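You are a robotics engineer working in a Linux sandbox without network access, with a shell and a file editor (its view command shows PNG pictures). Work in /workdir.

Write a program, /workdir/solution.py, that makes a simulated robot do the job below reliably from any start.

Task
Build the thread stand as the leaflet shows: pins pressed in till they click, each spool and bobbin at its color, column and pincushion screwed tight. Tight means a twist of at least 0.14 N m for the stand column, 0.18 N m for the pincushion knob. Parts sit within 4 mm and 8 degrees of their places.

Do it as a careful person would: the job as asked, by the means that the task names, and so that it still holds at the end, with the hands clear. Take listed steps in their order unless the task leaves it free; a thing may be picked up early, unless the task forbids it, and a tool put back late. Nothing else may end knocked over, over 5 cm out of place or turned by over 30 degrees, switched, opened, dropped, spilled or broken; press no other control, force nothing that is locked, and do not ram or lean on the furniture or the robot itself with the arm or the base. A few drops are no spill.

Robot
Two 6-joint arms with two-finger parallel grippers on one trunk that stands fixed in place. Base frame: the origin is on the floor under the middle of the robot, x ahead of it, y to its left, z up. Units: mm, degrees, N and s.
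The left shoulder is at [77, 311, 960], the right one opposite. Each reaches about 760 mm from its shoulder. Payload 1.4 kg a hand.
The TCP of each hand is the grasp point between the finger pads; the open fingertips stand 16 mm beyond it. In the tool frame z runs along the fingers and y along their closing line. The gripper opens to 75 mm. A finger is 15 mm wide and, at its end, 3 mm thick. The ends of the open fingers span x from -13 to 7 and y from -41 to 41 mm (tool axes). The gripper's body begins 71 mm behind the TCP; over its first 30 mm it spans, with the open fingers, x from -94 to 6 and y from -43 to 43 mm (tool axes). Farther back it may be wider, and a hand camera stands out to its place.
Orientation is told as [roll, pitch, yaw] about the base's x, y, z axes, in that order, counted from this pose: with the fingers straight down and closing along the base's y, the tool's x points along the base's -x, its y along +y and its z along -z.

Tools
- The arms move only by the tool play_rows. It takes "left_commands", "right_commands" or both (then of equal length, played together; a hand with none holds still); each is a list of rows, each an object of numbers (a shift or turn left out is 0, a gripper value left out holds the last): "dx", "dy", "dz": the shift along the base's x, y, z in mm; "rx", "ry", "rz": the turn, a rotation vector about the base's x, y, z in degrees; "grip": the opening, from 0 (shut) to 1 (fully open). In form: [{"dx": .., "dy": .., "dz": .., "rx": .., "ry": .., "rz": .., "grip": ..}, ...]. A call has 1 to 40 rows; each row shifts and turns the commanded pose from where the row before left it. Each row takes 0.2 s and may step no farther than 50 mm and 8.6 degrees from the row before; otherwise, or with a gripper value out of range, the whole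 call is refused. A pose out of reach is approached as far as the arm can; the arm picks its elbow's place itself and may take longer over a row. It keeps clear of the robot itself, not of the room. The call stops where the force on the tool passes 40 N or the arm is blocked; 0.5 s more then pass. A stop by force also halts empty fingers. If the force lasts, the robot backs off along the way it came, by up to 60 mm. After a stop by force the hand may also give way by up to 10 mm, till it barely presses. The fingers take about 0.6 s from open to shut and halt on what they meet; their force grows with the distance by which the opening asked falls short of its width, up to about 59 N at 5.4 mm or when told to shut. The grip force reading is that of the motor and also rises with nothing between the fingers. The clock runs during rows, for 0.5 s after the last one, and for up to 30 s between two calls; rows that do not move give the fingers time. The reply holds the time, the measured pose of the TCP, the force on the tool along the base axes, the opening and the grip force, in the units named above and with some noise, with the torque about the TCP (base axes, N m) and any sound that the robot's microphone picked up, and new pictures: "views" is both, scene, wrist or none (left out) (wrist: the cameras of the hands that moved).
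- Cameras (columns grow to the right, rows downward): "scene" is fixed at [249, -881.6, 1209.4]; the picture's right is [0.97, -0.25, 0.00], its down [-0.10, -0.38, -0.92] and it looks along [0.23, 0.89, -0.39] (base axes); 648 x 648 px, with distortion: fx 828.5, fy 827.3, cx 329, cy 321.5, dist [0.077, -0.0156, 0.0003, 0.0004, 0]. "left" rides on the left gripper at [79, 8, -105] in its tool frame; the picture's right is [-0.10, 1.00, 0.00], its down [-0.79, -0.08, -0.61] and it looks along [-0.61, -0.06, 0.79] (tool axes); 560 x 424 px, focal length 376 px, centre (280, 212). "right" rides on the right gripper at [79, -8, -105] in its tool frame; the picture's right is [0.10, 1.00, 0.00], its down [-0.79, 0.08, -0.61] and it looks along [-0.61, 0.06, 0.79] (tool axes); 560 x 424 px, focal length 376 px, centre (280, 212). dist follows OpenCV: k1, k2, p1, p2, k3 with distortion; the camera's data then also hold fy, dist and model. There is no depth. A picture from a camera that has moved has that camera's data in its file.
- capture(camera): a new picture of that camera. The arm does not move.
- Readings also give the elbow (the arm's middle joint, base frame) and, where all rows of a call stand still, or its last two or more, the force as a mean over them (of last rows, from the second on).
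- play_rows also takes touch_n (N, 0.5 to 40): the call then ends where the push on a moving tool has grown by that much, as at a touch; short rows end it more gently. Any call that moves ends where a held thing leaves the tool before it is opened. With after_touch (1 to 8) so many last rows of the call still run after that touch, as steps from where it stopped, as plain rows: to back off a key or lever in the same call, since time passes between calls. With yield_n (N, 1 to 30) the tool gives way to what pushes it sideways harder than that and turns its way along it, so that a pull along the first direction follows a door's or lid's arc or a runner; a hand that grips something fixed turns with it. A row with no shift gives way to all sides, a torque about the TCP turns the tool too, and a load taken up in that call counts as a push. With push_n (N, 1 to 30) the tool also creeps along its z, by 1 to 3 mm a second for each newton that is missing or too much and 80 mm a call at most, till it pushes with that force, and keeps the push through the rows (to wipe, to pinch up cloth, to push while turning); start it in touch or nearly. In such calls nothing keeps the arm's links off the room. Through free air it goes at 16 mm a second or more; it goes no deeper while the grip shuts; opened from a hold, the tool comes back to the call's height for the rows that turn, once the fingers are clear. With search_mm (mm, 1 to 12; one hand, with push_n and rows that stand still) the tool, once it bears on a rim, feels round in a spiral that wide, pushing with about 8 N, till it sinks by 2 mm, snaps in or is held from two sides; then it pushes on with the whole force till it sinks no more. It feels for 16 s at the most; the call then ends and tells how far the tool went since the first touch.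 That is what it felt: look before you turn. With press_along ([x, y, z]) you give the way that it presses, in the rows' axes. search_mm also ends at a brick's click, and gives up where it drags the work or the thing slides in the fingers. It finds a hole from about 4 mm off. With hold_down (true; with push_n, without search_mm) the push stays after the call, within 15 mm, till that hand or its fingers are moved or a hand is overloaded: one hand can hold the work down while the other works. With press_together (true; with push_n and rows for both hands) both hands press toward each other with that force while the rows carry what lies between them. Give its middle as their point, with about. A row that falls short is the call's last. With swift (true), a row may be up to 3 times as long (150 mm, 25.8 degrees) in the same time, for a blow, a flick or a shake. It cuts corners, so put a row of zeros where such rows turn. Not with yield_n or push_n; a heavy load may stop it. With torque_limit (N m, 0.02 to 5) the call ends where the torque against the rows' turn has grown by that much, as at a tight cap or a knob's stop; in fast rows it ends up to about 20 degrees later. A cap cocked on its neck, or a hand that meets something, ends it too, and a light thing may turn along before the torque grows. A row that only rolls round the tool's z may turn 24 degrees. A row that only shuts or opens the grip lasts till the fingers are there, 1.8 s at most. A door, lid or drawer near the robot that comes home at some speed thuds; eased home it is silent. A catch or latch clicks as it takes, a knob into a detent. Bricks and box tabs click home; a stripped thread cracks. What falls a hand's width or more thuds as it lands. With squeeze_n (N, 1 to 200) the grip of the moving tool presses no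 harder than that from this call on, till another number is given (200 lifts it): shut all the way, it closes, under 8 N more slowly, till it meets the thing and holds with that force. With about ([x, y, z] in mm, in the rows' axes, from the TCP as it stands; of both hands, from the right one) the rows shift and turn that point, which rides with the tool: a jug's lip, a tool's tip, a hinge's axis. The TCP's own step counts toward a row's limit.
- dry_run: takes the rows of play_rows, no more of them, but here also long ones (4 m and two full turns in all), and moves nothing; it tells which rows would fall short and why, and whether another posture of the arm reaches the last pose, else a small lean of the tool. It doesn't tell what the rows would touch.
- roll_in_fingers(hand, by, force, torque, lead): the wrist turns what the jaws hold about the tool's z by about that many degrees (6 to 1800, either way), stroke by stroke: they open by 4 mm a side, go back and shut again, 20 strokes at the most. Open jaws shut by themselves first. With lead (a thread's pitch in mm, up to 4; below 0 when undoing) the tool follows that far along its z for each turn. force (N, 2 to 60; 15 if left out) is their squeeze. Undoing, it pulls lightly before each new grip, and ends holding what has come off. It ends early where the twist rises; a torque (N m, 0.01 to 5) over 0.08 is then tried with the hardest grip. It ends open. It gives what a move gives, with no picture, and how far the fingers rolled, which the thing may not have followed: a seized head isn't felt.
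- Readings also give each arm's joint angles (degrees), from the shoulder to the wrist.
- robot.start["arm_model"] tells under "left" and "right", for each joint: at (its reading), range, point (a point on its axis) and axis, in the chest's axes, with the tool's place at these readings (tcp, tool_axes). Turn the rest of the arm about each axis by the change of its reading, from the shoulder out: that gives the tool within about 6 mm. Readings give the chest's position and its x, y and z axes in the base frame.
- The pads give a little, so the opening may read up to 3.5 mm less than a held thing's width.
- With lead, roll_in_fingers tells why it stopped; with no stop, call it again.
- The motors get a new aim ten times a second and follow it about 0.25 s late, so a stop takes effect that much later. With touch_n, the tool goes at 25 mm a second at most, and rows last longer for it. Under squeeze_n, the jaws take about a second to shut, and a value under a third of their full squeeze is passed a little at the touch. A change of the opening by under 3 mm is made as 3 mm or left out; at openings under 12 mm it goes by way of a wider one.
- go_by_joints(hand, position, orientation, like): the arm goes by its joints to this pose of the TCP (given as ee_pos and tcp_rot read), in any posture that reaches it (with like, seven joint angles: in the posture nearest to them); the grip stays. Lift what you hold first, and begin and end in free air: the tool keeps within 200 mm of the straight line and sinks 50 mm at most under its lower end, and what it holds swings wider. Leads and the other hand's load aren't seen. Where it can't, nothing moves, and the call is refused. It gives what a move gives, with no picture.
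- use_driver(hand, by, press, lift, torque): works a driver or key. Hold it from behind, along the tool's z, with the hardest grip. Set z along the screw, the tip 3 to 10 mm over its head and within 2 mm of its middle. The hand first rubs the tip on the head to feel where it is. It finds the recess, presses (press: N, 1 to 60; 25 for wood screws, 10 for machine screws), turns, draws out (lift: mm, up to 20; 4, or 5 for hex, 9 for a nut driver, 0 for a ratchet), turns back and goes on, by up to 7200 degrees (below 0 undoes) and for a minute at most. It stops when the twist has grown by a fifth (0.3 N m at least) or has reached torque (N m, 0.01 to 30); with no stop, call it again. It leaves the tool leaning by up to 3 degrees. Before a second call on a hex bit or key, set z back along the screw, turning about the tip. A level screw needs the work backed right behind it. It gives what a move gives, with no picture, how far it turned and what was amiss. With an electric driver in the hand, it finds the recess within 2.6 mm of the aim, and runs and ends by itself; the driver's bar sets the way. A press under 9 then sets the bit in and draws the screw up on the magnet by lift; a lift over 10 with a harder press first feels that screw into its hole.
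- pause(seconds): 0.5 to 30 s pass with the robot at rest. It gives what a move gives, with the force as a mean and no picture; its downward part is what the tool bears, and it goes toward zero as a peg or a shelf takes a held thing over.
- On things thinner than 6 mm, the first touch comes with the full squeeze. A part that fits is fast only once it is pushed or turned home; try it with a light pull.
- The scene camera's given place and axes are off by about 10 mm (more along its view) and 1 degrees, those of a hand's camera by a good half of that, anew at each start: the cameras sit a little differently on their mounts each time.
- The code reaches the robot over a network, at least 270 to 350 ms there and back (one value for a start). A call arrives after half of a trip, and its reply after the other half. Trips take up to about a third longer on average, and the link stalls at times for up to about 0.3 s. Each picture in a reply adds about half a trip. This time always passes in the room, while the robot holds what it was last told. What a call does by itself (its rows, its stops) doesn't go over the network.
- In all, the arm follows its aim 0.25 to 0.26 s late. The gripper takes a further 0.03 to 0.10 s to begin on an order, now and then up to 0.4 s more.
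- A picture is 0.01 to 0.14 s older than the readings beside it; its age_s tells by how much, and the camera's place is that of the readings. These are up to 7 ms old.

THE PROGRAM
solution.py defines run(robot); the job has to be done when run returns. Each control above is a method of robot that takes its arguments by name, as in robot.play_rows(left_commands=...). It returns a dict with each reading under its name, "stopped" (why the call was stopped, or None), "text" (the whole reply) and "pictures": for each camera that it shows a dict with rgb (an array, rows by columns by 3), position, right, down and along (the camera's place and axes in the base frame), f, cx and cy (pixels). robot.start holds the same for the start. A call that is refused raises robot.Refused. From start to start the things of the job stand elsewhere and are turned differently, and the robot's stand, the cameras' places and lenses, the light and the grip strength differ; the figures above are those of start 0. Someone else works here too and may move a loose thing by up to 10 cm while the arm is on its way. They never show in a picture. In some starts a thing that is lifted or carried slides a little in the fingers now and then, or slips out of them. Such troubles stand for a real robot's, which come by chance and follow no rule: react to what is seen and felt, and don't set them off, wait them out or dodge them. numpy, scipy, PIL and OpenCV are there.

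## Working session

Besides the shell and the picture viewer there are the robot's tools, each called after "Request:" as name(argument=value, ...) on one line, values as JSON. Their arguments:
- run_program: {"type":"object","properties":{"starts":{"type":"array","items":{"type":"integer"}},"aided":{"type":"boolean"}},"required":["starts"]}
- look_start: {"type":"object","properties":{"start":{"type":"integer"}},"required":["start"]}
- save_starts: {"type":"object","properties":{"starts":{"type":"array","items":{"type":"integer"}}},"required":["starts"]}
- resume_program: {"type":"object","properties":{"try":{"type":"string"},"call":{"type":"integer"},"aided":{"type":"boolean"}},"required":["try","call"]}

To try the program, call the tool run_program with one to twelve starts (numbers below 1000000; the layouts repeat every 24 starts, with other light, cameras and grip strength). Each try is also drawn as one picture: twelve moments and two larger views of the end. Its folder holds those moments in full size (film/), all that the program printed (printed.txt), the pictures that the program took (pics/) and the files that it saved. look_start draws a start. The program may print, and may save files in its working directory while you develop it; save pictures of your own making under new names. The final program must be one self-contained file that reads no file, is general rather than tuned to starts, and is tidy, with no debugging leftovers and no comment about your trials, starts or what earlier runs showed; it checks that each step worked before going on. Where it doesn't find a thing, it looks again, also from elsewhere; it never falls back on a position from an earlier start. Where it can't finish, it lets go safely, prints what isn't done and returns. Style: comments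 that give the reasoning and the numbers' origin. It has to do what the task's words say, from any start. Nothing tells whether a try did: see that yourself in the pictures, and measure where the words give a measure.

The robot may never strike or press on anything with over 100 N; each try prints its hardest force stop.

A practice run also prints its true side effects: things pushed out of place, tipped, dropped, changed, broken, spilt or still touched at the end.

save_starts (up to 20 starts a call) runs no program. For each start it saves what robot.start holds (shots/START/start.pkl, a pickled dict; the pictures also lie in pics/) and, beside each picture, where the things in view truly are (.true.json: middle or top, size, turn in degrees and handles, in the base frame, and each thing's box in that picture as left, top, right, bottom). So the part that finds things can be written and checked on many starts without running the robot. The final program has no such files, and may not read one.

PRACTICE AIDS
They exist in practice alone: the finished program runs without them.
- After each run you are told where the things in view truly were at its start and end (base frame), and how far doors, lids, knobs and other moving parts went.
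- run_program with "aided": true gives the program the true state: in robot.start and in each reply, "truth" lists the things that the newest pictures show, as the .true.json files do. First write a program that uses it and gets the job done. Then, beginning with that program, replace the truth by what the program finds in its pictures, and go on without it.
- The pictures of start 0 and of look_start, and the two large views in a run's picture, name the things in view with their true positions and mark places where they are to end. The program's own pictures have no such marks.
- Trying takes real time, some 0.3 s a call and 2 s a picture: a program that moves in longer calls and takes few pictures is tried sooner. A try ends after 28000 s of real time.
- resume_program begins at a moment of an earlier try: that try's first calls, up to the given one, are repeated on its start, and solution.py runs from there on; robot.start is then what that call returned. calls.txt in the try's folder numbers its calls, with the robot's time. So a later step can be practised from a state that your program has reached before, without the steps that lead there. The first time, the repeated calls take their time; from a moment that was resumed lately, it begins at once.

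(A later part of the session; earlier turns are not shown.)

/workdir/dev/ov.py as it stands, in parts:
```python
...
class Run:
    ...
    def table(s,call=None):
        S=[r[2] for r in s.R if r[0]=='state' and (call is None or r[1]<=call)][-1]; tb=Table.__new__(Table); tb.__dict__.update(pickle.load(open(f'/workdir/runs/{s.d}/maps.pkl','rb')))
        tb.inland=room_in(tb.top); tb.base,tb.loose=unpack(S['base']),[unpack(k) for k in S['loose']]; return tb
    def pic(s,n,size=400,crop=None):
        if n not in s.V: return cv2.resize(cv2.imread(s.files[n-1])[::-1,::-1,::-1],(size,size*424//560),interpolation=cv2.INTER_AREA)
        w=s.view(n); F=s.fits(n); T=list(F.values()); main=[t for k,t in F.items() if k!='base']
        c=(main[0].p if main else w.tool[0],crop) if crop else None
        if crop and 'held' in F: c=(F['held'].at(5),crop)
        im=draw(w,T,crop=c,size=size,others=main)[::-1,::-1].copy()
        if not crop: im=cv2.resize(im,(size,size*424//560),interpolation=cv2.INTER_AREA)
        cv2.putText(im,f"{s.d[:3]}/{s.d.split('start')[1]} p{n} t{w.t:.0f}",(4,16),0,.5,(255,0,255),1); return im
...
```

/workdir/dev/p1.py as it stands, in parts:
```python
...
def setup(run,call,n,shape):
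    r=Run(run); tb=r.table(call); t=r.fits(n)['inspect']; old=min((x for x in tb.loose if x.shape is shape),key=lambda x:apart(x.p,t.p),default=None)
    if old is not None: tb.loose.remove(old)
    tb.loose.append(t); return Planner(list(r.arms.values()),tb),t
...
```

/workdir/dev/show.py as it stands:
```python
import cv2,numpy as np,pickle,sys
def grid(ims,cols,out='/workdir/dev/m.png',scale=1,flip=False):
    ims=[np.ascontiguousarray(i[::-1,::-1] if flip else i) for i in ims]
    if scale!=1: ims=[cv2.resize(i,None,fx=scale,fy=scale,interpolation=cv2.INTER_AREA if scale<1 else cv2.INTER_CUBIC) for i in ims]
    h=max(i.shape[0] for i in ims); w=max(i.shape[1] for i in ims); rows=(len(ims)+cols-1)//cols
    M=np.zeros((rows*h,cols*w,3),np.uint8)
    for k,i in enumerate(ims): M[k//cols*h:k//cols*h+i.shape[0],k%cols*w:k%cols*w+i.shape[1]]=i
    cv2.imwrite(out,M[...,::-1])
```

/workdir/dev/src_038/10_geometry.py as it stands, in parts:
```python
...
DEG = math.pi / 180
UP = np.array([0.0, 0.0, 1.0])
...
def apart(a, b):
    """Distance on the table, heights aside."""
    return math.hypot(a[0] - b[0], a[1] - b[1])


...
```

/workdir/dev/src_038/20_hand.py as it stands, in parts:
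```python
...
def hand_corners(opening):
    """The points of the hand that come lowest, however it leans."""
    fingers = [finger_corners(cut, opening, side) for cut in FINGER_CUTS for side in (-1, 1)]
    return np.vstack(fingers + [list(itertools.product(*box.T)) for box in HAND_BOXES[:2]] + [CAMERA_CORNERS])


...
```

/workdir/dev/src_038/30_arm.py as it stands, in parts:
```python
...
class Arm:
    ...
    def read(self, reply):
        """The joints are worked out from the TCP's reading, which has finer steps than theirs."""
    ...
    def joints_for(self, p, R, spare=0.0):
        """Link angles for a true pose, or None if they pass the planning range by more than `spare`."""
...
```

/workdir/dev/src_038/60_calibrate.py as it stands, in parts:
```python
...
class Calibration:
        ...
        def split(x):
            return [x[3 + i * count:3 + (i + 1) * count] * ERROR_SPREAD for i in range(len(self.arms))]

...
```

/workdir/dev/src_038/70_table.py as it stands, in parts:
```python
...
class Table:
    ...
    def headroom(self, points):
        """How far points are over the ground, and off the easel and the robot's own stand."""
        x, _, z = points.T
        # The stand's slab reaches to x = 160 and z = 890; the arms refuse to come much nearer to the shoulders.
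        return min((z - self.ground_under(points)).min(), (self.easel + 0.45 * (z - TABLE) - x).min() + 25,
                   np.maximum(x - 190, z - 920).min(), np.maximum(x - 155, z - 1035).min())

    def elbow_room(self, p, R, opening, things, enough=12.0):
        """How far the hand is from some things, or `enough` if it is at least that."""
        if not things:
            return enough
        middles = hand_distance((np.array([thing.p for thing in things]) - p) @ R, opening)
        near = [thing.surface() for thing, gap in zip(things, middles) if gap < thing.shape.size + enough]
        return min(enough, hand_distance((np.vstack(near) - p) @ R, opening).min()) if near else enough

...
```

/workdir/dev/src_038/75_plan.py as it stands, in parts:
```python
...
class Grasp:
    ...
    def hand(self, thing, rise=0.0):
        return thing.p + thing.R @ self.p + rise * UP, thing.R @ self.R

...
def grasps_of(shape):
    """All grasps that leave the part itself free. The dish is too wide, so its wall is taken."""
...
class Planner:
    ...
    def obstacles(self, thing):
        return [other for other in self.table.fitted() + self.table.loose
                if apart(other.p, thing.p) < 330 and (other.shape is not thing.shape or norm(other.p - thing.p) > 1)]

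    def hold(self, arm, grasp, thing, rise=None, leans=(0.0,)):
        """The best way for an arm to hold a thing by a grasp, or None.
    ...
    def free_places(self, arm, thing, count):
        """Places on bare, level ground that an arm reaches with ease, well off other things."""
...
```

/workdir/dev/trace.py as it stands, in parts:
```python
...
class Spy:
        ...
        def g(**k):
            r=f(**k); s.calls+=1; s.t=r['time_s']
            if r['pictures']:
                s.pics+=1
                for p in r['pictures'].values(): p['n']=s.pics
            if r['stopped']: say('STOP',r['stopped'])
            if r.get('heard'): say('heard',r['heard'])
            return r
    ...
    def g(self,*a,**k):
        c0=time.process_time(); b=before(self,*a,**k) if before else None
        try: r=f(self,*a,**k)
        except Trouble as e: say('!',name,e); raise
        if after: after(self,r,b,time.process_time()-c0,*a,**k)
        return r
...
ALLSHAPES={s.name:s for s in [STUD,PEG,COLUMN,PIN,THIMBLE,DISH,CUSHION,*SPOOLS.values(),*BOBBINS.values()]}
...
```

```bash
cd /workdir/dev; cat d5.py p1.py | cut -c1-330; sed -n 1,60p off.py | cut -c1-220; grep -h route ../runs/036_start*/out.txt | awk '{print $5,$6,$7,$9,"->",$11,$12,$15,$(NF-1)}' | tr '\n' ';' | cut -c1-7000
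```

```text
from off import *
for s in eval(sys.argv[1]):
    arms,tb=loadtable(s); tb.inland=room_in(tb.top); P=Planner(list(arms.values()),tb); t0=time.time(); o=[]
    tb.loose=[t for t in tb.loose if t.shape is not THIMBLE or tb.level[cell_of(t.p)]>750]
    p0=tb.base.p.copy(); n=P.nearer_base()
    if apart(n,p0)>25: tb.base.p=n
    for seats in STEPS:
        seats=list(seats); k=0
        while seats and k<12:
            k+=1; sh=seats[0].shape; th=sorted([t for t in tb.loose if t.shape is sh],key=lambda t:apart(t.p,tb.base.p))
            if not th: o.append('none:'+sh.name); tb.base.shape.parts+=[x.part() for x in seats]; break
            th=th[0]
            if sh is THIMBLE and th.axis[2]<-.5: th.R=np.eye(3); th.p[2]+=4
            tilt=angle(th.axis,UP); flat=min(np.array(FLAT_TILTS.get(sh,(0,90,180)))*DEG,key=lambda f:abs(f-tilt))
            if abs(flat-tilt)<(12 if sh is not DISH else 5)*DEG:
                flat=0 if sh.reversible and flat>2 else flat
                r=min([resting(sh,th.p,g,flat,math.atan2(*th.axis[1::-1])) for g in tb.grounds(th.p,sh,flat)],key=lambda r:abs(r.p[2]-th.p[2])); th.p,th.R=r.p,r.R
            t1=time.time()
            try: pick,put,seat=P.route(th,seats)
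            except Trouble: o.append(f'FAIL {sh.name} t{angle(th.axis,UP)/DEG:.0f} {th.p[:2].astype(int)}'); pick=None; seat=seats[0]
            tb.loose.remove(th)
            if pick:
                c=pick.cost+put.cost
                if not seat or c>3 or put.grasp.lean>45*DEG: o.append(f"{'' if seat else '*'}{sh.name[0] if ' ' in sh.name else ''}{sh.name.split()[-1][:3]}{pick.arm.side[0].upper()}{pick.grasp.lean/DEG:.0f}"+(f':{c:.0f}' if c>3 else '')+(f'(t{angle(put.thing.axis,UP)/DEG:.0f})' if not seat and put.thing.axis[2]<.7 else ''))
            if seat:
                seats.remove(seat); tb.base.shape.parts.append(seat.part())
                if sh in TWISTS:
                    sw=max(P.stroke(a,seat.on(tb.base).carried(4*UP,np.eye(3)))[1] for a in P.arms)/DEG
                    if sw<100: o.append('SWEEP%.0f'%sw)
            else: tb.loose.insert(0,put.thing if put.thing.axis[2]<.7 else resting(sh,put.thing.p,tb.level[cell_of(put.thing.p)]))
    print(s,'%.0fs'%(time.time()-t0),p0[:2].astype(int),tb.base.p[:2].astype(int),' '.join(o),flush=True)
from ov import *
SEATS=[x for s in STEPS for x in s]
def setup(run,call,n,shape):
    r=Run(run); tb=r.table(call); t=r.fits(n)['inspect']; old=min((x for x in tb.loose if x.shape is shape),key=lambda x:apart(x.p,t.p),default=None)
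    if old is not None: tb.loose.remove(old)
    tb.loose.append(t); return Planner(list(r.arms.values()),tb),t
CASES=[('032_start4',626,146,THIMBLE),('032_start9',757,179,THIMBLE),('032_start21',669,184,THIMBLE),('032_start4',429,103,PIN)]
if __name__=='__main__':
  for c in CASES:
    P,t=setup(*c); print(c[0],t.p,t.axis,'ground',P.table.ground_under(t.p[None]),'grasps',len(grasps_of(t.shape)),min(g.lean for g in grasps_of(t.shape))/DEG,max(g.lean for g in grasps_of(t.shape))/DEG)
    for a in P.arms:
        print(a.side,'pick',[(round(g.lean/DEG),g.pad[2],round(h.cost,1)) for g in grasps_of(t.shape) if (h:=P.hold(a,g,t))])
    a=P.arms[1]; pl=P.free_places(a,t,3); print(pl)
    if t.shape is THIMBLE: print('put',[(round(g.lean/DEG),g.pad[2]) for g in grasps_of(t.shape) if P.hold(a,g,resting(t.shape,pl[0],pl[0][2]),leans=np.array([-15,0,15])*DEG)])
"""Offline: exec the sources, fake arms/views from the 009 runs."""
import sys,glob,pickle,time; sys.path.insert(0,'/workdir/dev')
for _f in sorted(glob.glob('/workdir/src/*.py')): exec(compile(open(_f).read(),_f,'exec'))
from show import grid
np.set_printoptions(precision=2,suppress=True,linewidth=200)
def draw(view,things,reach=3,crop=None,size=300,others=()):
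    im=np.clip(view.image*210,0,255).astype(np.uint8)
    if crop is None: k,o=1,np.zeros(2)
    else:
        c=view.project(crop[0]); r=crop[1]*view.f/norm(crop[0]-view.eye); k=size/(2*r); o=c-r
        im=cv2.warpAffine(im,np.array([[1/k,0,o[0]],[0,1/k,o[1]]]),(size,size),flags=cv2.INTER_CUBIC|cv2.WARP_INVERSE_MAP)
    for t in things:
        ol=t.outline(view,others)
        if len(ol[0])==0: continue
        seen,found,n,px=view.edges(ol,reach); uv=view.project(ol[0])
        for a,b,s,f in zip((uv-o)*k,(px-o)*k,seen,found):
            if s: cv2.circle(im,tuple(int(x*16) for x in a),12 if crop else 8,(0,255,0) if f>.5 and norm(a-b)/k<1 else (255,0,0),-1,cv2.LINE_AA,4)
    return im
def load9(s):
    import v as _v
    V=_v.load(s)
    class Rb: start=V[0]['r']
    arms={h:Arm(Rb,h) for h in('left','right')}; views=[]
    for v in V:
        a=arms[v['h']]; a.read(v['r']); a.command=v['qc']; w=View(a,v['pic']); w.tag=v['tag']; w.truth=v['r']['truth']; views+=[w]*int(v['q'][2]>.6 and not(s==9 and v is V[16]))
    return arms,views
def calibrate(arms,views,verbose=False):
    C=Calibration(list(arms.values()))
    for a in arms.values(): C.add_fingers([w for w in views if w.arm is a])
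    C.solve(); [w.place() for w in views]
    ok=[C.add(w) for w in views]; m=C.solve(); [w.place() for w in views]
    if verbose: print(''.join('x' if o else '.' for o in ok),'miss %.2f'%m)
    return C
def loadrun(d,final=True):
    """Views of a dev run; with final, all get the arm's last calibration."""
    L=pickle.load(open(f'/workdir/runs/{d}/views.pkl','rb')); st=pickle.load(open('/workdir/shots/0/start.pkl','rb'))
    class Rb: start=st
    arms={h:Arm(Rb,h) for h in('left','right')}; views=[]
    for v in L: arms[v['side']].errors=v['errors']
    last={h:a.errors for h,a in arms.items()}
    for i,v in enumerate(L):
        a=arms[v['side']]; a.motors,a.command,a.opening=v['motors'],v['command'],v['opening']; a.errors=last[v['side']] if final else v['errors']
        w=View(a,dict(v['pic'],rgb=cv2.imdecode(v['pic']['rgb'],1))); w.tag=v.get('tag'); w.truth=v['truth']; w.t=v['t']; w.index=i; w.rec=v; views.append(w)
    return arms,views
def survey(s):
    """Survey views of a layout, calibrated, with all truths."""
    d=glob.glob(f'/workdir/runs/02[78]_start{s}'); d=sorted(d)[-1].split('/')[-1]
    arms,views=loadrun(d); S=pickle.load(open(f'/workdir/runs/{d}/state.pkl','rb'))
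    for h,a in arms.items(): a.errors=S['arms'][h][0].copy(); a.errors[17]+=1.5
    for w in views: w.place()
    base=Thing(BASE,*S['things']['base'][1:]); base.p[2]+=1.5; T={}
    from alltruth import ALL
    for t in ALL[s]+[t for w in views for t in w.truth]: T[(t['name'],tuple(t['centre']))]=t
    T=list(T.values()); shift=at_height(base.p-np.array([t for t in T if 'base' in t['name']][0]['centre']),0)
    for t in T: t['p']=np.array(t['centre'])+shift
    return arms,views,base,T
LAYOUTS=[s for s in range(24) if s!=18]
SHAPES={s.name:s for s in [COLUMN,PIN,THIMBLE,DISH,CUSHION,*SPOOLS.values(),*BOBBINS.values()]}
def loadtable(s):
    D=pickle.load(open(f'/workdir/dev/things{s}.pkl','rb')); tb=Table.__new__(Table); tb.__dict__.update(D['maps'])
right lean18 d0 c0.0 -> right lean18 c0.0 SEAT;right lean18 d0 c0.0 -> right lean18 c0.0 SEAT;right lean18 d0 c0.0 -> right lean18 c0.0 SEAT;right lean24 d0 c0.0 -> right lean24 c0.0 SEAT;right lean18 d0 c0.0 -> right lean18 c0.0 SEAT;right lean18 d0 c0.0 -> right lean18 c0.0 SEAT;left lean24 d0 c0.0 -> left lean24 c0.1 SEAT;left lean18 d7 c0.0 -> left lean18 c0.6 SEAT;left lean24 d7 c0.1 -> left lean24 c2.2 SEAT;left lean18 d7 c0.1 -> left lean18 c0.9 SEAT;left lean24 d0 c0.0 -> left lean24 c0.2 SEAT;left lean12 d12 c0.0 -> left lean12 c1.6 SEAT;left lean18 d12 c0.0 -> left lean18 c1.6 SEAT;left lean-36 d12 c0.7 -> left lean-36 c0.5 REST;left lean24 d12 c0.0 -> left lean24 c1.8 SEAT;left lean24 d12 c0.0 -> left lean24 c1.7 SEAT;left lean18 d12 c0.3 -> left lean18 c1.6 SEAT;right lean-96 d12 c0.0 -> right lean-96 c0.1 REST;right lean66 d12 c0.3 -> right lean66 c0.8 REST;right lean66 d12 c0.3 -> right lean66 c0.8 REST;right lean24 d12 c0.0 -> right lean24 c0.2 SEAT;right lean6 d11 c0.0 -> right lean6 c0.5 SEAT;right lean18 d9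 c0.0 -> right lean18 c0.7 SEAT;right lean30 d0 c0.0 -> right lean30 c0.2 SEAT;left lean36 d0 c0.6 -> left lean36 c0.6 SEAT;right lean36 d0 c0.0 -> right lean36 c0.6 SEAT;right lean36 d0 c0.0 -> right lean36 c0.7 SEAT;right lean24 d0 c0.0 -> right lean24 c0.1 SEAT;right lean24 d0 c0.0 -> right lean24 c0.0 SEAT;route there is way -> bring the its its;route there is way -> bring the its its;route there is way -> bring the its its;route there is way -> bring the its its;route there is way -> bring the its its;route there is way -> bring the its its;route there is way -> bring the its its;route there is way -> bring the its its;route there is way -> bring the its its;route there is way -> bring the its its;right lean18 d0 c0.0 -> right lean18 c0.0 SEAT;right lean24 d0 c0.0 -> right lean24 c0.1 SEAT;right lean18 d0 c0.0 -> right lean18 c0.0 SEAT;right lean18 d0 c0.0 -> right lean18 c0.0 SEAT;right lean18 d0 c0.0 -> right lean18 c0.0 SEAT;right lean18 d0 c0.0 -> right lean18 c0.0 SEAT;left lean12 d0 c0.1 -> left lean12 c0.1 SEAT;left lean18 d0 c0.0 -> left lean18 c0.1 SEAT;left lean12 d0 c0.0 -> left lean12 c0.2 SEAT;left lean12 d0 c0.2 -> left lean12 c0.4 SEAT;left lean24 d0 c0.0 -> left lean24 c0.0 SEAT;left lean12 d12 c0.1 -> left lean12 c1.6 SEAT;left lean12 d12 c0.0 -> left lean12 c1.6 SEAT;left lean18 d12 c0.0 -> left lean18 c1.6 SEAT;left lean18 d12 c0.0 -> left lean18 c1.6 SEAT;left lean18 d12 c0.0 -> left lean18 c1.6 SEAT;left lean12 d12 c0.1 -> left lean12 c1.6 SEAT;right lean12 d10 c0.0 -> right lean12 c3.0 SEAT;left lean6 d11 c0.1 -> left lean6 c0.4 SEAT;left lean6 d11 c0.0 -> left lean6 c0.4 SEAT;right lean18 d9 c0.0 -> right lean18 c0.7 SEAT;right lean18 d0 c0.0 -> right lean18 c0.0 SEAT;right lean18 d0 c0.0 -> right lean18 c0.0 SEAT;right lean24 d0 c0.0 -> right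 lean24 c0.0 SEAT;right lean18 d0 c0.0 -> right lean18 c0.0 SEAT;right lean18 d0 c0.0 -> right lean18 c0.0 SEAT;right lean18 d0 c0.0 -> right lean18 c0.0 SEAT;left lean24 d0 c0.0 -> left lean24 c0.1 SEAT;left lean18 d0 c0.0 -> left lean18 c0.2 SEAT;left lean18 d0 c0.0 -> left lean18 c1.0 SEAT;left lean18 d7 c0.0 -> left lean18 c0.3 SEAT;left lean12 d0 c0.0 -> left lean12 c0.3 SEAT;left lean18 d12 c0.0 -> left lean18 c1.6 SEAT;left lean18 d12 c0.2 -> left lean18 c1.6 SEAT;left lean18 d12 c0.1 -> left lean18 c1.6 SEAT;left lean24 d12 c0.2 -> left lean24 c1.7 SEAT;left lean18 d12 c0.2 -> left lean18 c1.6 SEAT;left lean12 d12 c0.0 -> left lean12 c1.6 SEAT;right lean102 d12 c0.0 -> right lean102 c0.1 REST;right lean66 d12 c0.1 -> right lean66 c0.8 REST;right lean6 d10 c0.0 -> right lean6 c0.6 SEAT;right lean6 d11 c0.0 -> right lean6 c0.4 SEAT;right lean24 d9 c0.3 -> right lean24 c0.7 SEAT;right lean18 d0 c0.0 -> right lean18 c0.0 SEAT;right lean24 d0 c0.0 -> right lean24 c0.1 SEAT;right lean24 d0 c0.0 -> right lean24 c0.1 SEAT;right lean18 d0 c0.0 -> right lean18 c0.0 SEAT;right lean18 d0 c0.0 -> right lean18 c0.0 SEAT;right lean18 d0 c0.0 -> right lean18 c0.0 SEAT;left lean24 d0 c0.0 -> left lean24 c0.1 SEAT;left lean18 d0 c0.0 -> left lean18 c0.2 SEAT;left lean18 d0 c0.0 -> left lean18 c0.1 SEAT;left lean18 d0 c0.0 -> left lean18 c0.4 SEAT;left lean-48 d7 c0.0 -> left lean-48 c0.1 REST;left lean12 d0 c0.0 -> left lean12 c0.4 SEAT;left lean18 d12 c0.0 -> left lean18 c1.6 SEAT;left lean18 d12 c0.0 -> left lean18 c1.6 SEAT;left lean18 d12 c0.0 -> left lean18 c1.6 SEAT;left lean12 d12 c0.0 -> left lean12 c1.6 SEAT;left lean30 d12 c0.0 -> left lean30 c2.0 SEAT;right lean24 d12 c0.0 -> right lean24 c0.4 SEAT;right lean6 d11 c0.0 -> right lean6 c0.5 SEAT;right lean42 d3 c0.6 -> right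 lean42 c3.6 SEAT;right lean18 d0 c0.0 -> right lean18 c0.2 SEAT;right lean24 d0 c0.0 -> right lean24 c0.4 SEAT;right lean30 d0 c0.0 -> right lean30 c0.3 SEAT;right lean24 d0 c0.0 -> right lean24 c0.0 SEAT;right lean18 d0 c0.0 -> right lean18 c0.0 SEAT;right lean18 d0 c0.0 -> right lean18 c0.0 SEAT;left lean-48 d7 c0.0 -> left lean-48 c0.2 REST;left lean24 d0 c0.0 -> left lean24 c0.0 SEAT;left lean24 d0 c0.0 -> left lean24 c0.1 SEAT;left lean12 d0 c0.0 -> left lean12 c0.2 SEAT;left lean-48 d7 c0.3 -> left lean-48 c0.2 REST;left lean12 d0 c0.0 -> left lean12 c0.2 SEAT;left lean12 d0 c0.0 -> left lean12 c0.1 SEAT;left lean12 d12 c0.0 -> left lean12 c1.6 SEAT;left lean12 d12 c0.1 -> left lean12 c1.6 SEAT;left lean18 d12 c0.0 -> left lean18 c1.6 SEAT;left lean18 d12 c0.0 -> left lean18 c1.6 SEAT;left lean18 d12 c0.0 -> left lean18 c1.6 SEAT;right lean24 d10 c0.2 -> right lean24 c0.1 SEAT;left lean6 d11 c0.0 -> left lean6 c0.4 SEAT;left lean6 d11 c0.0 -> left lean6 c0.4 SEAT;right lean24 d9 c0.0 -> right lean24 c0.7 SEAT;
```

```bash
cd /workdir; sed -n '/DROP pin/,/lost from sight/p' runs/038_start129/out.txt | cut -c1-170 | head -50; for s in 100 108; do grep -A12 'DROP column' runs/038_start$s/out.txt | head -3|cut -c1-150; grep 'inspect column' runs/038_start$s/out.txt | head -4 | cut -c1-150; grep -m1 -A1 'slid base' runs/038_start$s/out.txt | cut -c1-150; done
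```

```text
1122 c490 p146 DROP pin 1.0 [362.1 -43.7 833.1]
1126 c493 p146 ! insert dropped on purpose
1130 c496 p147   base [415.5 -22.4 763.3] d [0.5 0.5 1.8] yaw-0.0 s0.69 e237
1130 c496 p147 height pin None
1135 c497 p148   base [415.  -21.8 762.7] d [-0.5  0.6  1.2] yaw+0.1 s0.68 e221
1135 c497 p148 height pin None
1138 c498 p149   base [413.  -23.7 762.1] d [-1.9 -1.9  0.6] yaw-0.1 s0.67 e186
1138 c498 p149 height pin None
1145 c499 p150   base [413.2 -23.6 762.1] d [0.2 0.1 0.6] yaw+0.1 s0.69 e231
1145 c499 p150 height pin None
1156 c501 p151   base [414.1 -23.1 761.4] d [ 0.9  0.4 -0.1] yaw-0.0 s0.74 e303
1156 c501 p151 ! check the pin is not in its place
1156 c501 p151 ! advance the pin is not in its place
Trouble: the pin is not in its place
1156 c501 p151 ===== pin
1170 c504 p153 inspect pin [361.7 -44.3 774. ] -> None cpu1
1206 c511 p159 inspect pin [477.1  14.7 772.9] -> pin [466.7  -0.5 799. ] t0 s0.80 e110 cpu1
1206 c511 p159 route left lean24 d0 az-60 c0.7 -> left lean24 d0 az-49 c0.0 [360.9 -44.7 798. ] t0 SEAT cpu2
1212 c513 p160   refit 1 d [ 0.5 -1.  -0.7] s0.83 e58
1212 c513 p160   refit 3 d [ 0.7 -1.6 -1.2] s0.85 e174
1214 c514 p161   refit 1 d [ 0.  -1.3 -0.5] s0.86 e59
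1214 c514 p161   refit 4 d [ 0.  -1.3 -0.5] s0.87 e236
1217 c516 p161   settle 1.1 in 1
1218 c517 p161   close 3.8 57.1
1221 c518 p162   held d [-3.3 -0.1 -8.9] turn [-0.4 -0.   0.2] s0.82 e30 SLID w 3.8
1226 c519 p163 ! sight_base the base is not where it was
1226 c519 p163 ! insert the base is not where it was
1226 c519 p163 ! advance the base is not where it was
Trouble: the base is not where it was
1230 c520 p164 ! sight_base the base is not where it was
1234 c521 p165 ! sight_base the base is not where it was
1244 c523 p166 ! sight_base the base is not where it was
1247 c524 p167 ! sight_base the base is not where it was
Trouble: the base was lost from sight
 281 c69 p41 DROP column hover [374.5 -17.5 848.7]
 284 c72 p41 ! insert dropped on purpose
 289 c75 p42   base [367.3 -14.  762.1] d [ 0.2 -1.3  0.6] yaw-0.2 s0.57 e95
 254 c57 p37 inspect column [ 393.3 -386.   813.8] -> column [ 393.6 -386.6  814.8] t0 s0.78 e162 cpu2
 333 c83 p48 inspect column [367.1 -12.7 783.9] -> None cpu1
 369 c89 p54 inspect column [ 517.1 -139.5  763.2] -> column [ 517.8 -141.4  763. ] t90 s0.76 e155 cpu1
 377 c91 p56 inspect column [ 517.8 -141.4  763. ] -> column [ 518.4 -142.1  762.7] t90 s0.74 e164 cpu1
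 231 c52 p34 slid base right lean18 d12 az32 c0.3 [-141.1   18.1    0. ]
 242 c54 p35   base [366.5 -14.5 761.7] d [ 1.7 -0.9  0.2] yaw-7.0 s0.89 e195
 258 c60 p40 DROP column 0.75 [444.1  47.2 876.4]
 262 c63 p40 ! insert dropped on purpose
 262 c63 p40 ! advance dropped on purpose
 236 c53 p37 inspect column [ 431.8 -240.5  814.5] -> column [ 432.1 -241.7  814.1] t0 s0.77 e140 cpu1
 277 c66 p42 inspect column [444.5  46.1 783.9] -> None cpu2
 313 c72 p48 inspect column [391.1  12.4 763.7] -> column [390.   12.4 763.8] t90 s0.78 e164 cpu1
 319 c74 p50 inspect column [390.   12.4 763.8] -> column [391.   12.6 763.8] t90 s0.79 e165 cpu2
 220 c49 p34 slid base left lean30 d12 az-16 c0.4 [-188.2  -37.2    0. ]
 223 c50 p35   base [417.  114.2 762.3] d [ 3.7 -0.6  0.8] yaw+33.8 s0.91 e196
```

```bash
cd /workdir/dev; cat > p4.py <<'E'
from p1 import *
import re
def case(run,pat,k=0):
    L=open(f'/workdir/runs/{run}/out.txt').read().split('\n')
    i=[i for i,l in enumerate(L) if '! route there is no way' in l and pat in l][k]
    l=[l for l in L[:i] if ' inspect ' in l][-1]; c=int(l.split()[1][1:]); n=int(l.split()[2][1:])
    sh=[s for nme,s in ALLSHAPES.items() if nme==pat][0]
    return setup(run,c,n,sh)+(n,)
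NOWAY=[('038_start100','column'),('038_start108','column'),('038_start108','yellow spool'),('038_start110','blue spool'),('038_start110','purple bobbin'),('038_start118','thimble')]
if __name__=='__main__':
  pics=[]
  for c in NOWAY:
    P,t,n=case(*c); print(c,t.p,t.axis,'base',P.table.base.p,'d%.0f'%apart(t.p,P.table.base.p))
    for a in P.arms:
        print('  ',a.side,'r%.0f'%apart(a.root,t.p),'pick',[(round(g.lean/DEG),int(g.pad[2]),round(h.cost,1)) for g in grasps_of(t.shape) if (h:=P.hold(a,g,t))][:14])
    pics.append(Run(c[0]).pic(n,400))
  grid(pics,3)
E
python p4.py
```

```text
('038_start100', 'column') [ 517.76 -141.45  762.97] [ 0.91  0.41 -0.  ] base [366.32 -14.33 761.5 ] d198
   left r636 pick []
   right r484 pick [(96, 8, np.float64(1.6)), (102, 8, np.float64(1.6)), (102, 8, np.float64(0.1)), (108, 8, np.float64(0.1)), (108, 8, np.float64(0.0)), (114, 8, np.float64(0.0)), (114, 8, np.float64(0.0)), (120, 8, np.float64(0.0)), (120, 8, np.float64(0.0)), (126, 8, np.float64(0.0)), (126, 8, np.float64(0.0)), (132, 8, np.float64(0.6)), (132, 8, np.float64(0.0))]
('038_start108', 'column') [390.02  12.36 763.81] [-0.99  0.16 -0.  ] base [416.97 114.17 761.5 ] d105
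   left r438 pick []
   right r454 pick []
('038_start108', 'yellow spool') [669.28 218.05 764.16] [ 0.05  1.   -0.01] base [416.74 113.52 761.5 ] d273
   left r615 pick []
   right r800 pick []
('038_start110', 'blue spool') [387.17  83.52 786.35] [ 1.  -0.1  0. ] base [410.86 107.1  761.5 ] d33
   left r392 pick []
   right r504 pick []
('038_start110', 'purple bobbin') [384.01 113.46 778.26] [-0.    0.01  1.  ] base [410.44 107.   761.5 ] d27
   left r374 pick []
   right r525 pick []
('038_start118', 'thimble') [692.16 247.49 759.72] [ 0.19 -0.96 -0.18] base [477.41 118.3  761.5 ] d251
   left r634 pick []
   right r836 pick []
```

View /workdir/dev/m.png

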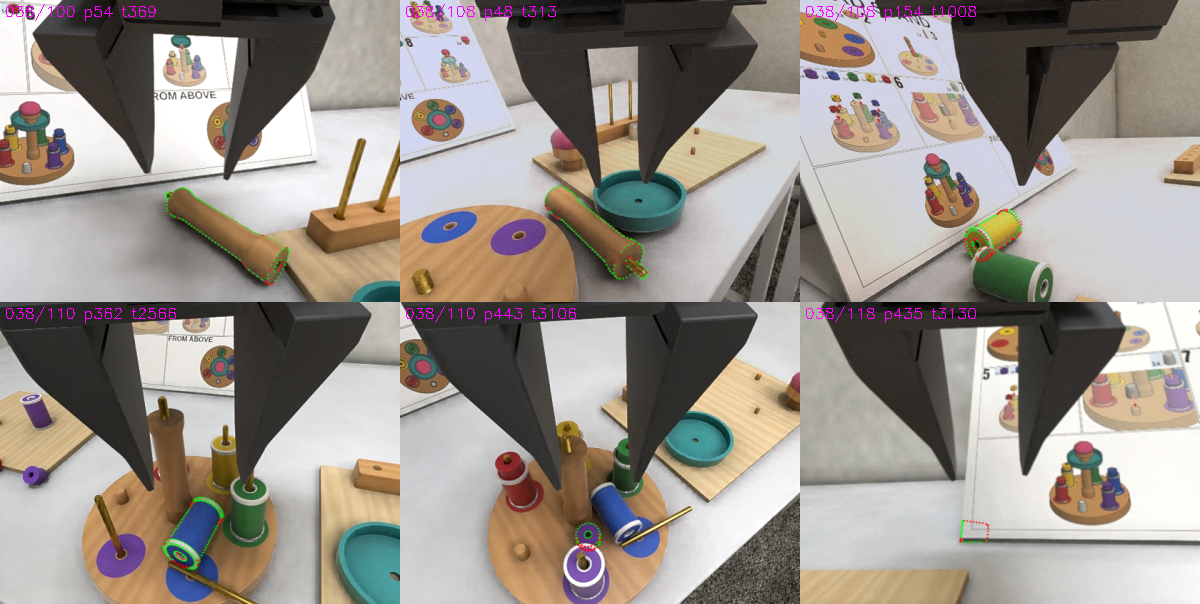

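```bash
cd /workdir/dev; cat > p5.py <<'E'
from p4 import *
import off
def why(P,arm,grasp,thing,rise):
    p,R=grasp.hand(thing); corners=p+hand_corners(grasp.opening)@R.T
    low=min(P.table.headroom(corners[:40]),P.table.headroom(corners[40:])-4)
    d=arm.joints_for(p,R); u=arm.joints_for(p+rise*UP,R)
    ob=P.obstacles(thing); room=min(P.table.elbow_room(p+h*UP,R,grasp.opening,ob) for h in np.linspace(0,rise,4))
    return low,d is not None and u is not None,room
for c in NOWAY[:5]:
    P,t,n=case(*c); print(c,[ [x.astype(int) for x in P.free_places(a,t,3)] for a in P.arms])
    for gap in (7,3.5):
        off.GAP=gap; grasps_of.cache_clear(); L=[]
        def cost(arm,grasp,thing,rise,obst):
            low,ok,room=why(P,arm,grasp,thing,rise)
            if ok: L.append((min(low+3,room),low,room,arm.side,round(grasp.lean/DEG)))
        P.cost=cost
        for a in P.arms:
            for g in grasps_of(t.shape)[::2]: P.hold(a,g,t)
        L.sort(reverse=True); print('  gap',gap,len(L),[(round(float(x[1]),1),round(float(x[2]),1),x[3][0],x[4]) for x in L[:5]])
E
python p5.py
```

```text
('038_start100', 'column') [[array([391, 477, 750]), array([475, 438, 750]), array([337, 549, 750])], [array([ 643, -120,  750]), array([ 667, -399,  750]), array([445, 429, 750])]]
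  gap 7 120 [(-2.9, 6.4, 'r', 132), (-3.0, 0.9, 'r', 132), (-3.5, 12.0, 'r', 126), (-3.5, 11.0, 'r', 126), (-3.6, 12.0, 'r', 96)]
  gap 3.5 120 [(-2.9, 6.4, 'r', 132), (-3.0, 0.9, 'r', 132), (-3.5, 12.0, 'r', 126), (-3.5, 11.0, 'r', 126), (-3.6, 12.0, 'r', 96)]
('038_start108', 'column') [[array([385, 555, 750]), array([499, 576, 750]), array([712, 399, 750])], [array([ 430, -363,  750]), array([ 409, -453,  750]), array([ 496, -426,  750])]]
  gap 7 335 [(-2.1, -0.3, 'r', -48), (-2.1, -0.3, 'l', -48), (-2.7, -0.9, 'r', -54), (-2.7, -0.9, 'l', -54), (-3.1, -1.6, 'r', -60)]
  gap 3.5 335 [(-2.1, 1.5, 'r', -48), (-2.1, 1.5, 'l', -48), (-2.7, 1.0, 'r', -54), (-2.7, 1.0, 'l', -54), (-3.1, 0.6, 'r', -60)]
('038_start108', 'yellow spool') [[array([379, 549, 750]), array([364, 408, 750]), array([367, 240, 750])], [array([ 433, -339,  750]), array([ 412, -429,  750]), array([ 379, -513,  750])]]
  gap 7 20 [(-10.2, 0.8, 'l', -90), (-10.2, -1.9, 'l', 90), (-10.2, -6.7, 'l', 90), (-10.7, 5.1, 'l', -84), (-10.7, 1.2, 'l', 96)]
  gap 3.5 20 [(-8.7, 1.8, 'l', -90), (-8.8, -1.1, 'l', 90), (-9.2, 5.8, 'l', -84), (-9.3, 2.0, 'l', 96), (-8.8, -6.3, 'l', 90)]
('038_start110', 'blue spool') [[array([370, 498, 750]), array([451, 237, 750]), array([457, 405, 758])], [array([ 433, -321,  750]), array([ 418, -411,  750]), array([ 379, -498,  750])]]
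  gap 7 553 [(-0.9, -0.4, 'r', -42), (-0.9, -0.4, 'l', -42), (-1.7, -1.3, 'r', -48), (-1.7, -1.3, 'l', -48), (0.0, -1.6, 'r', -36)]
  gap 3.5 553 [(-0.9, 2.8, 'r', -42), (-0.9, 2.8, 'l', -42), (-1.7, 1.9, 'r', -48), (-1.7, 1.9, 'l', -48), (-3.9, -1.4, 'r', -36)]
('038_start110', 'purple bobbin') [[array([445, 237, 750]), array([379, 498, 750]), array([463, 402, 758])], [array([ 436, -303,  750]), array([ 424, -393,  750]), array([ 391, -477,  750])]]
  gap 7 523 [(-1.5, -1.9, 'l', 60), (-0.6, -2.0, 'l', 54), (-0.7, -2.3, 'l', 48), (-0.7, -2.5, 'l', 42), (-0.5, -2.7, 'l', 54)]
  gap 3.5 523 [(-0.6, -1.7, 'l', 54), (-0.7, -1.7, 'l', 48), (-1.5, -1.7, 'l', 60), (-0.6, -1.8, 'l', 42), (-3.8, -3.5, 'l', -48)]
```

```bash
cd /workdir; awk '/DROP pin/{f=1} f&&/GAVE UP/{exit} f' runs/038_start100/out.txt | grep -v ' base \[\|height\|! advance\|! insert\|^Trouble' | cut -c1-140 | head -48; echo; awk '$3=="p248"{f=1} f&&$3=="p269"{exit} f' runs/038_start118/out.txt | grep -v ' base \[\|height\|! advance\|! insert\|^Trouble' | cut -c1-140 | head -40
```

```text
 822 c331 p130 DROP pin 1.0 [420.2 -33.5 835.9]
 856 c342 p135 ! check the pin is not in its place
 856 c342 p135 ===== pin
 871 c345 p137 inspect pin [421.2 -33.7 774. ] -> pin [424.  -13.7 773.9] t90 s0.69 e105 cpu1
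 871 c345 p137 route right lean-78 d15 az70 c0.8 -> right lean-78 d15 az60 c0.7 [ 409.  -300.   760.5] t90 REST cpu2
 880 c347 p138   refit 1 d [-0.8 -0.1 -0.2] s0.68 e51
 880 c347 p138   refit 3 d [-0.8 -0.1 -0.1] s0.68 e154
 882 c348 p139   refit 1 d [-0.7 -0.6 -0.9] s0.65 e52
 882 c348 p139   refit 4 d [-0.6 -0.4 -0.7] s0.67 e206
 885 c350 p139   settle 0.7 in 2
 893 c355 p139   sink 10.0: [ 0.8 -0.9 -6.8] in 5 F [-1.6 -1.6  4.1]
 894 c356 p139   close 3.6 57.4
 896 c357 p140   held d [ 9.3 -0.7 13.6] turn [ 0.4 42.   1.7] s0.88 e2 SLID w 3.6
 896 c357 p140 ! put the pin sits too badly in the fingers
 899 c358 p141 ===== pin
 906 c359 p142 ! sight_held the pin does not show between the fingers
 915 c364 p142   sink 5.8: [-0.8  2.5 -5.8] in 4 F [-1.4  1.   1.5]
 919 c367 p143 put pin [ 383.1 -498.4  787.5] t0 s0.00 e0
 926 c369 p145 inspect pin [ 383.1 -498.4  787.5] -> pin [ 382.7 -515.2  753.7] t90 s0.70 e107 cpu1
 926 c369 p145 route right lean48 d18 az-105 c1.2 -> right lean48 d18 az36 c5.4 [420.4 -34.5 798. ] t0 SEAT cpu0
 933 c371 p146   refit 1 d [-2.9  0.6 -0.5] s0.78 e42
 933 c371 p146   refit 3 d [-2.8  0.6 -0.4] s0.71 e147
 936 c372 p147   refit 1 d [-0.9 -0.7  0.9] s0.86 e69
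 936 c372 p147   refit 4 d [-0.8 -0.6  0.5] s0.65 e185
 940 c375 p147   settle 1.2 in 2
 947 c379 p147   sink 10.0: [-0.5  0.2 -0.4] in 4 F [-1.3 -0.4  6.4]
 949 c381 p147 ! close the fingers did not close on the pin
 954 c384 p148 ===== pin
 960 c386 p150 inspect pin [ 382.7 -515.2  753.7] -> pin [ 382.1 -514.6  754.6] t91 s0.82 e121 cpu1
 960 c386 p150 route right lean48 d18 az-105 c1.0 -> right lean48 d18 az36 c5.4 [420.4 -34.5 798. ] t0 SEAT cpu0
 967 c388 p151   refit 1 d [-2.9 -0.9  0.3] s0.80 e47
 967 c388 p151   refit 3 d [-0.1 -1.5 -0.5] s0.55 e123
 969 c389 p152   refit 1 d [-3.5  0.8  0.5] s0.84 e58
 969 c389 p152   refit 4 d [-3.4  0.8  0.6] s0.80 e221
 971 c390 p152   settle 1.0 in 1
 977 c394 p152   sink 10.0: [-0.3 -0.1 -0.5] in 4 F [-0.6  1.8  6.4]
 980 c396 p152 ! close the fingers did not close on the pin
 984 c399 p153 ===== pin
 991 c401 p155 inspect pin [ 382.1 -514.6  754.6] -> pin [ 382.1 -514.9  754.1] t92 s0.60 e94 cpu1
 991 c401 p155 route right lean48 d18 az-105 c0.6 -> right lean48 d18 az36 c5.4 [420.4 -34.5 798. ] t0 SEAT cpu0
 998 c403 p156   refit 1 d [-2.6  0.1  0.7] s0.80 e50
 998 c403 p156   refit 3 d [-2.4  0.4  0.1] s0.79 e174
1000 c404 p157   refit 1 d [-1.  -1.   0.5] s0.85 e68
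1000 c404 p157   refit 4 d [-0.9 -0.7  0.2] s0.68 e203
1004 c407 p157   settle 0.3 in 3
1011 c411 p157   sink 10.0: [ 0.4  2.2 -1.9] in 4 F [-3.4  2.3  2.3]
1014 c413 p157 ! close the fingers did not close on the pin
```

```bash
cd /workdir; grep -n 'did not close\|inspect pin\|sink 10\|route' runs/038_start118/out.txt | tail -42 | grep -v 'advance\|Trouble' | head -14 | cut -c1-150; cd dev; python - <<'E'
from ov import *
a=Run('038_start100'); b=Run('038_start118')
grid([a.pic(140,400),a.pic(145,400),a.pic(147,400),b.pic(255,400),b.pic(258,400),b.pic(263,400)],3)
E
```

```text
830:2190 c1128 p271 inspect pin [ 448.1 -347.9  753.8] -> pin [ 448.  -347.3  753.9] t90 s0.87 e141 cpu1
831:2190 c1128 p271 route right lean48 d18 az-120 c1.0 -> right lean48 d18 az50 c5.5 [441.8 162.7 798. ] t0 SEAT cpu0
837:2223 c1146 p273   sink 10.0: [ 0.4 -0.4  0.5] in 4 F [-5.1  1.2 14.7]
838:2226 c1148 p273 ! close the fingers did not close on the pin
842:2240 c1153 p276 inspect pin [ 448.  -347.3  753.9] -> pin [ 447.7 -347.9  753.8] t90 s0.87 e141 cpu1
843:2240 c1153 p276 route right lean48 d18 az-120 c1.0 -> right lean48 d18 az50 c5.5 [441.8 162.7 798. ] t0 SEAT cpu0
848:2259 c1160 p278   sink 10.0: [ 0.5 -0.7 -1.3] in 4 F [-2.1 -0.9 10.2]
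849:2262 c1162 p278 ! close the fingers did not close on the pin
853:2276 c1167 p281 inspect pin [ 447.7 -347.9  753.8] -> pin [ 448.  -347.8  753.8] t90 s0.87 e141 cpu1
854:2276 c1167 p281 route right lean48 d18 az-120 c0.9 -> right lean48 d18 az50 c5.5 [441.8 162.7 798. ] t0 SEAT cpu0
860:2307 c1184 p283   sink 10.0: [ 0.   0.3 -0. ] in 4 F [-4.6 -2.  10.8]
861:2311 c1186 p283 ! close the fingers did not close on the pin
867:2329 c1192 p286 route left lean30 d0 az10 c0.3 -> left lean30 d0 az-76 c0.3 [498.1 173.5 794.6] t0 SEAT cpu1
895:2398 c1227 p296 route left lean42 d7 az21 c0.0 -> left lean42 d7 az-80 c3.9 [535.7 128.3 794.6] t0 SEAT cpu1
```

View /workdir/dev/m.png

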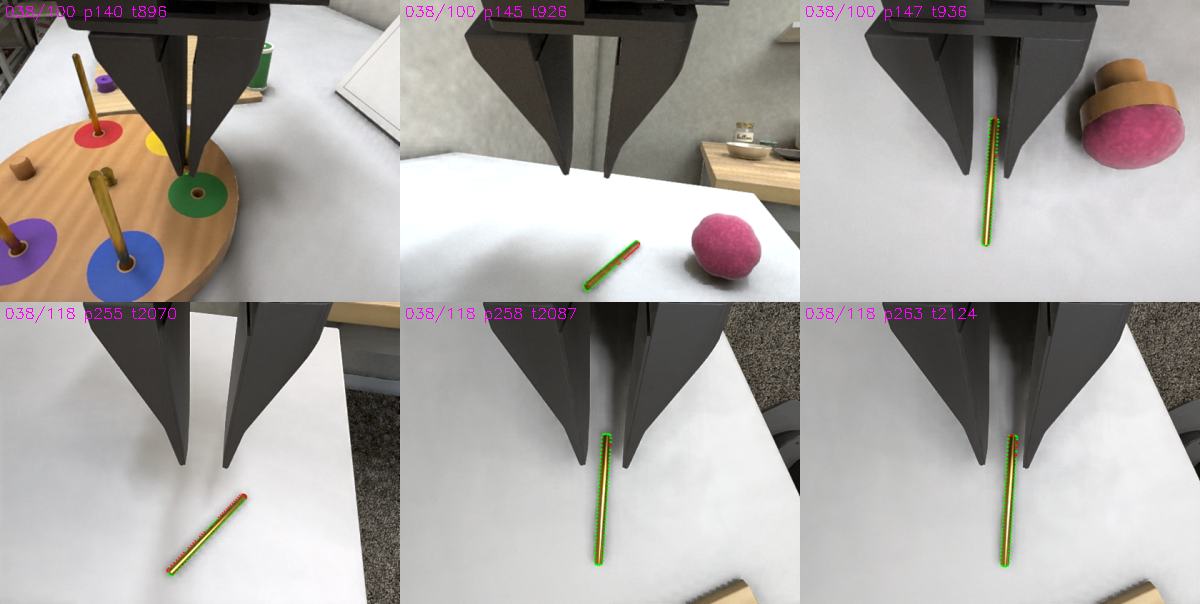

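```bash
cd /workdir; awk '$3=="p224"{f=1} f&&$3=="p239"{exit} f' runs/038_start110/out.txt | grep -v ' base \[\|! advance\|! insert\|^Trouble\|settle\|held d' | cut -c1-120 | awk '!/push/ || $5%9==0 || $5==30' | head -60; cd dev; python - <<'E'
from ov import *
a=Run('038_start110')
grid([a.pic(n,400) for n in (230,231,234,235,236,238)],3)
for n in (231,235,238): print(n,[(t['centre'],t['tilt']) for t in a.V[n]['truth'] if t['name']=='spool pin'])
E
```

```text
1730 c804 p224 ===== pin
1749 c812 p225   sink 22.6: [-2.7  1.3 -9.8] in 4 F [-2.2 -1.   5.5]
1750 c813 p226   depth -1.3 bel 773.4 true 760.0 t2
1750 c813 p226   bears pin -1.3
1785 c834 p230   sink 11.4: [ -2.    1.6 -10.4] in 5 F [-2.4  1.5  6.7]
1786 c835 p231   depth 4.5 
1790 c838 p231     push 9 [-2.6 -4.9  2.7] [-1.6  0.3 -0.7] F [ 0.2 -1.2 11.6]
1793 c840 p231 press False 5 F [ 1.8 -0.3  2.9]
1793 c840 p231   lowered True 8.9 
1793 c840 p231 inserted pin
1798 c843 p232 height pin None
1803 c844 p233 height pin None
1808 c845 p234 height pin s0.82 t5 3.9
1808 c845 p234 checked pin 3.9 looks 2
1812 c847 p235 height pin s0.78 t2 3.5
1824 c854 p235   sink 25.1: [ -4.6  -0.5 -18. ] in 5 F [-5.4  2.9  4.6]
1828 c857 p235     push 9 [ 0.4  1.8 -2.4] [ 0.7  0.4 -0.3] F [-1.  -0.1 11.4]
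1831 c860 p235     push 18 [-0.2  2.6 -3.5] [0.8 0.4 0.1] F [ 0.5 -1.2 21.2]
1835 c863 p235     push 27 [-1.8  4.7 -9.6] [1.3 1.  0.4] F [ 0.7  2.  28. ]
1836 c864 p235     push 30 [  1.6   5.  -10.4] [1.6 0.2 0.5] F [-0.1  0.2 30.3]
1838 c865 p235     push 30 [ 4.1  1.9 -1.9] [ 0.8 -0.4  0.5] F [-3.1  0.9  7.9]
1838 c865 p235 press False 11 F [-3.1  0.9  7.9]
1840 c866 p236 height pin s0.84 t1 3.7
1853 c874 p236   sink 24.2: [ -3.5   0.6 -18.8] in 5 F [-4.   2.1  4.2]
1857 c877 p236     push 9 [-1.3  1.9 -3.4] [ 0.7  0.5 -0.4] F [ 0.  -0.6  9.9]
1860 c880 p236     push 18 [ 2.6  2.8 -4.8] [ 1.1 -0.4  0.4] F [-1.8  1.5 19.4]
1864 c883 p236     push 27 [  5.5   6.4 -12.5] [ 2.2 -0.8  0.7] F [ 0.   0.4 25.9]
1865 c884 p236     push 30 [  8.   10.3 -13.8] [ 3.4 -1.4  0.8] F [-0.2  0.7 27.6]
1867 c885 p236     push 30 [10.3  7.3 -4.6] [ 2.5 -2.   0.9] F [-1.6 -0.5  7.1]
1867 c885 p236 press False 11 F [-1.6 -0.5  7.1]
1869 c886 p237 height pin s0.87 t2 3.7
1880 c893 p237   sink 21.5: [ -3.    1.5 -16.4] in 4 F [-5.3  2.5  4.6]
1884 c896 p237     push 9 [ 0.8  2.3 -3.5] [ 1.   0.4 -0.2] F [ 1.  -0.7 10.2]
1888 c899 p237     push 18 [ 5.6  1.7 -5.5] [ 0.7 -0.7 -0.1] F [ 1.9 -0.8 19.7]
1892 c902 p237     push 27 [  7.7   2.7 -12.1] [ 1.4 -1.   0.9] F [ 0.5  1.4 24.9]
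1893 c903 p237     push 30 [  8.9   1.6 -13.3] [ 1.5 -1.3  1. ] F [ 1.2 -2.3 27.3]
1894 c904 p237     push 30 [11.7 -5.2 -4.4] [ 0.5 -2.4  0.6] F [-1.1  0.4  8. ]
1894 c904 p237 press False 11 F [-1.1  0.4  8. ]
A pin was pressed as hard as the arm can, but no click was heard.
1896 c905 p238 pressed top
1896 c905 p238 height pin s0.84 t3 3.8
1896 c905 p238 checked pin 3.8 looks 0
1896 c905 p238 ===== red spool
1905 c907 p240 inspect red spool [573.5 443.5 780. ] -> red spool [571.8 442.6 781.8] t0 s0.72 e333 cpu1
1905 c907 p240 route left lean30 d0 az16 c0.0 -> left lean30 d0 az-29 c0.2 [358.8 131.9 794.6] t0 SEAT cpu1
1910 c909 p241   refit 1 d [-0.8  0.  -0.3] s0.72 e209
1910 c909 p241   refit 3 d [-0.8  0.  -0.4] s0.72 e542
1912 c910 p242   refit 1 d [-0.5 -0.1 -0.4] s0.72 e223
1912 c910 p242   refit 4 d [-0.4 -0.1 -0.4] s0.72 e766
1916 c912 p242   close 25.8 15.8
1923 c914 p244 ===== red spool
1936 c919 p246   sink 12.3: [ -2.    0.9 -13.6] in 2 F [-0.6  0.8  0.6]
1937 c920 p247   depth 8.9 bel 826.8 true 826.0 t2
1947 c925 p247   sink 4.6: [-0.6 -0.2 -3.6] in 4 F [-3.5  1.7  7.5]
1948 c926 p248   lowered True 63.4 bel 772.3 true 772.0 t1
1948 c926 p248 inserted red spool
1954 c929 p249 height red spool s0.80 t1 0.6
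1954 c929 p249 checked red spool 0.6 looks 0
1954 c929 p249 ===== yellow spool
1962 c931 p251 inspect yellow spool [473.8 315.  780.3] -> yellow spool [471.7 314.7 780.7] t0 s0.69 e349 cpu1
231 [([453.0, 145.0, 798.0], 0), ([456.0, 88.0, 798.0], 0), ([354.0, 139.0, 798.0], 1)]
235 [([453.0, 145.0, 798.0], 0), ([456.0, 88.0, 798.0], 0), ([354.0, 139.0, 798.0], 0)]
238 [([453.0, 145.0, 798.0], 0), ([457.0, 88.0, 797.0], 1), ([354.0, 139.0, 798.0], 0)]
```

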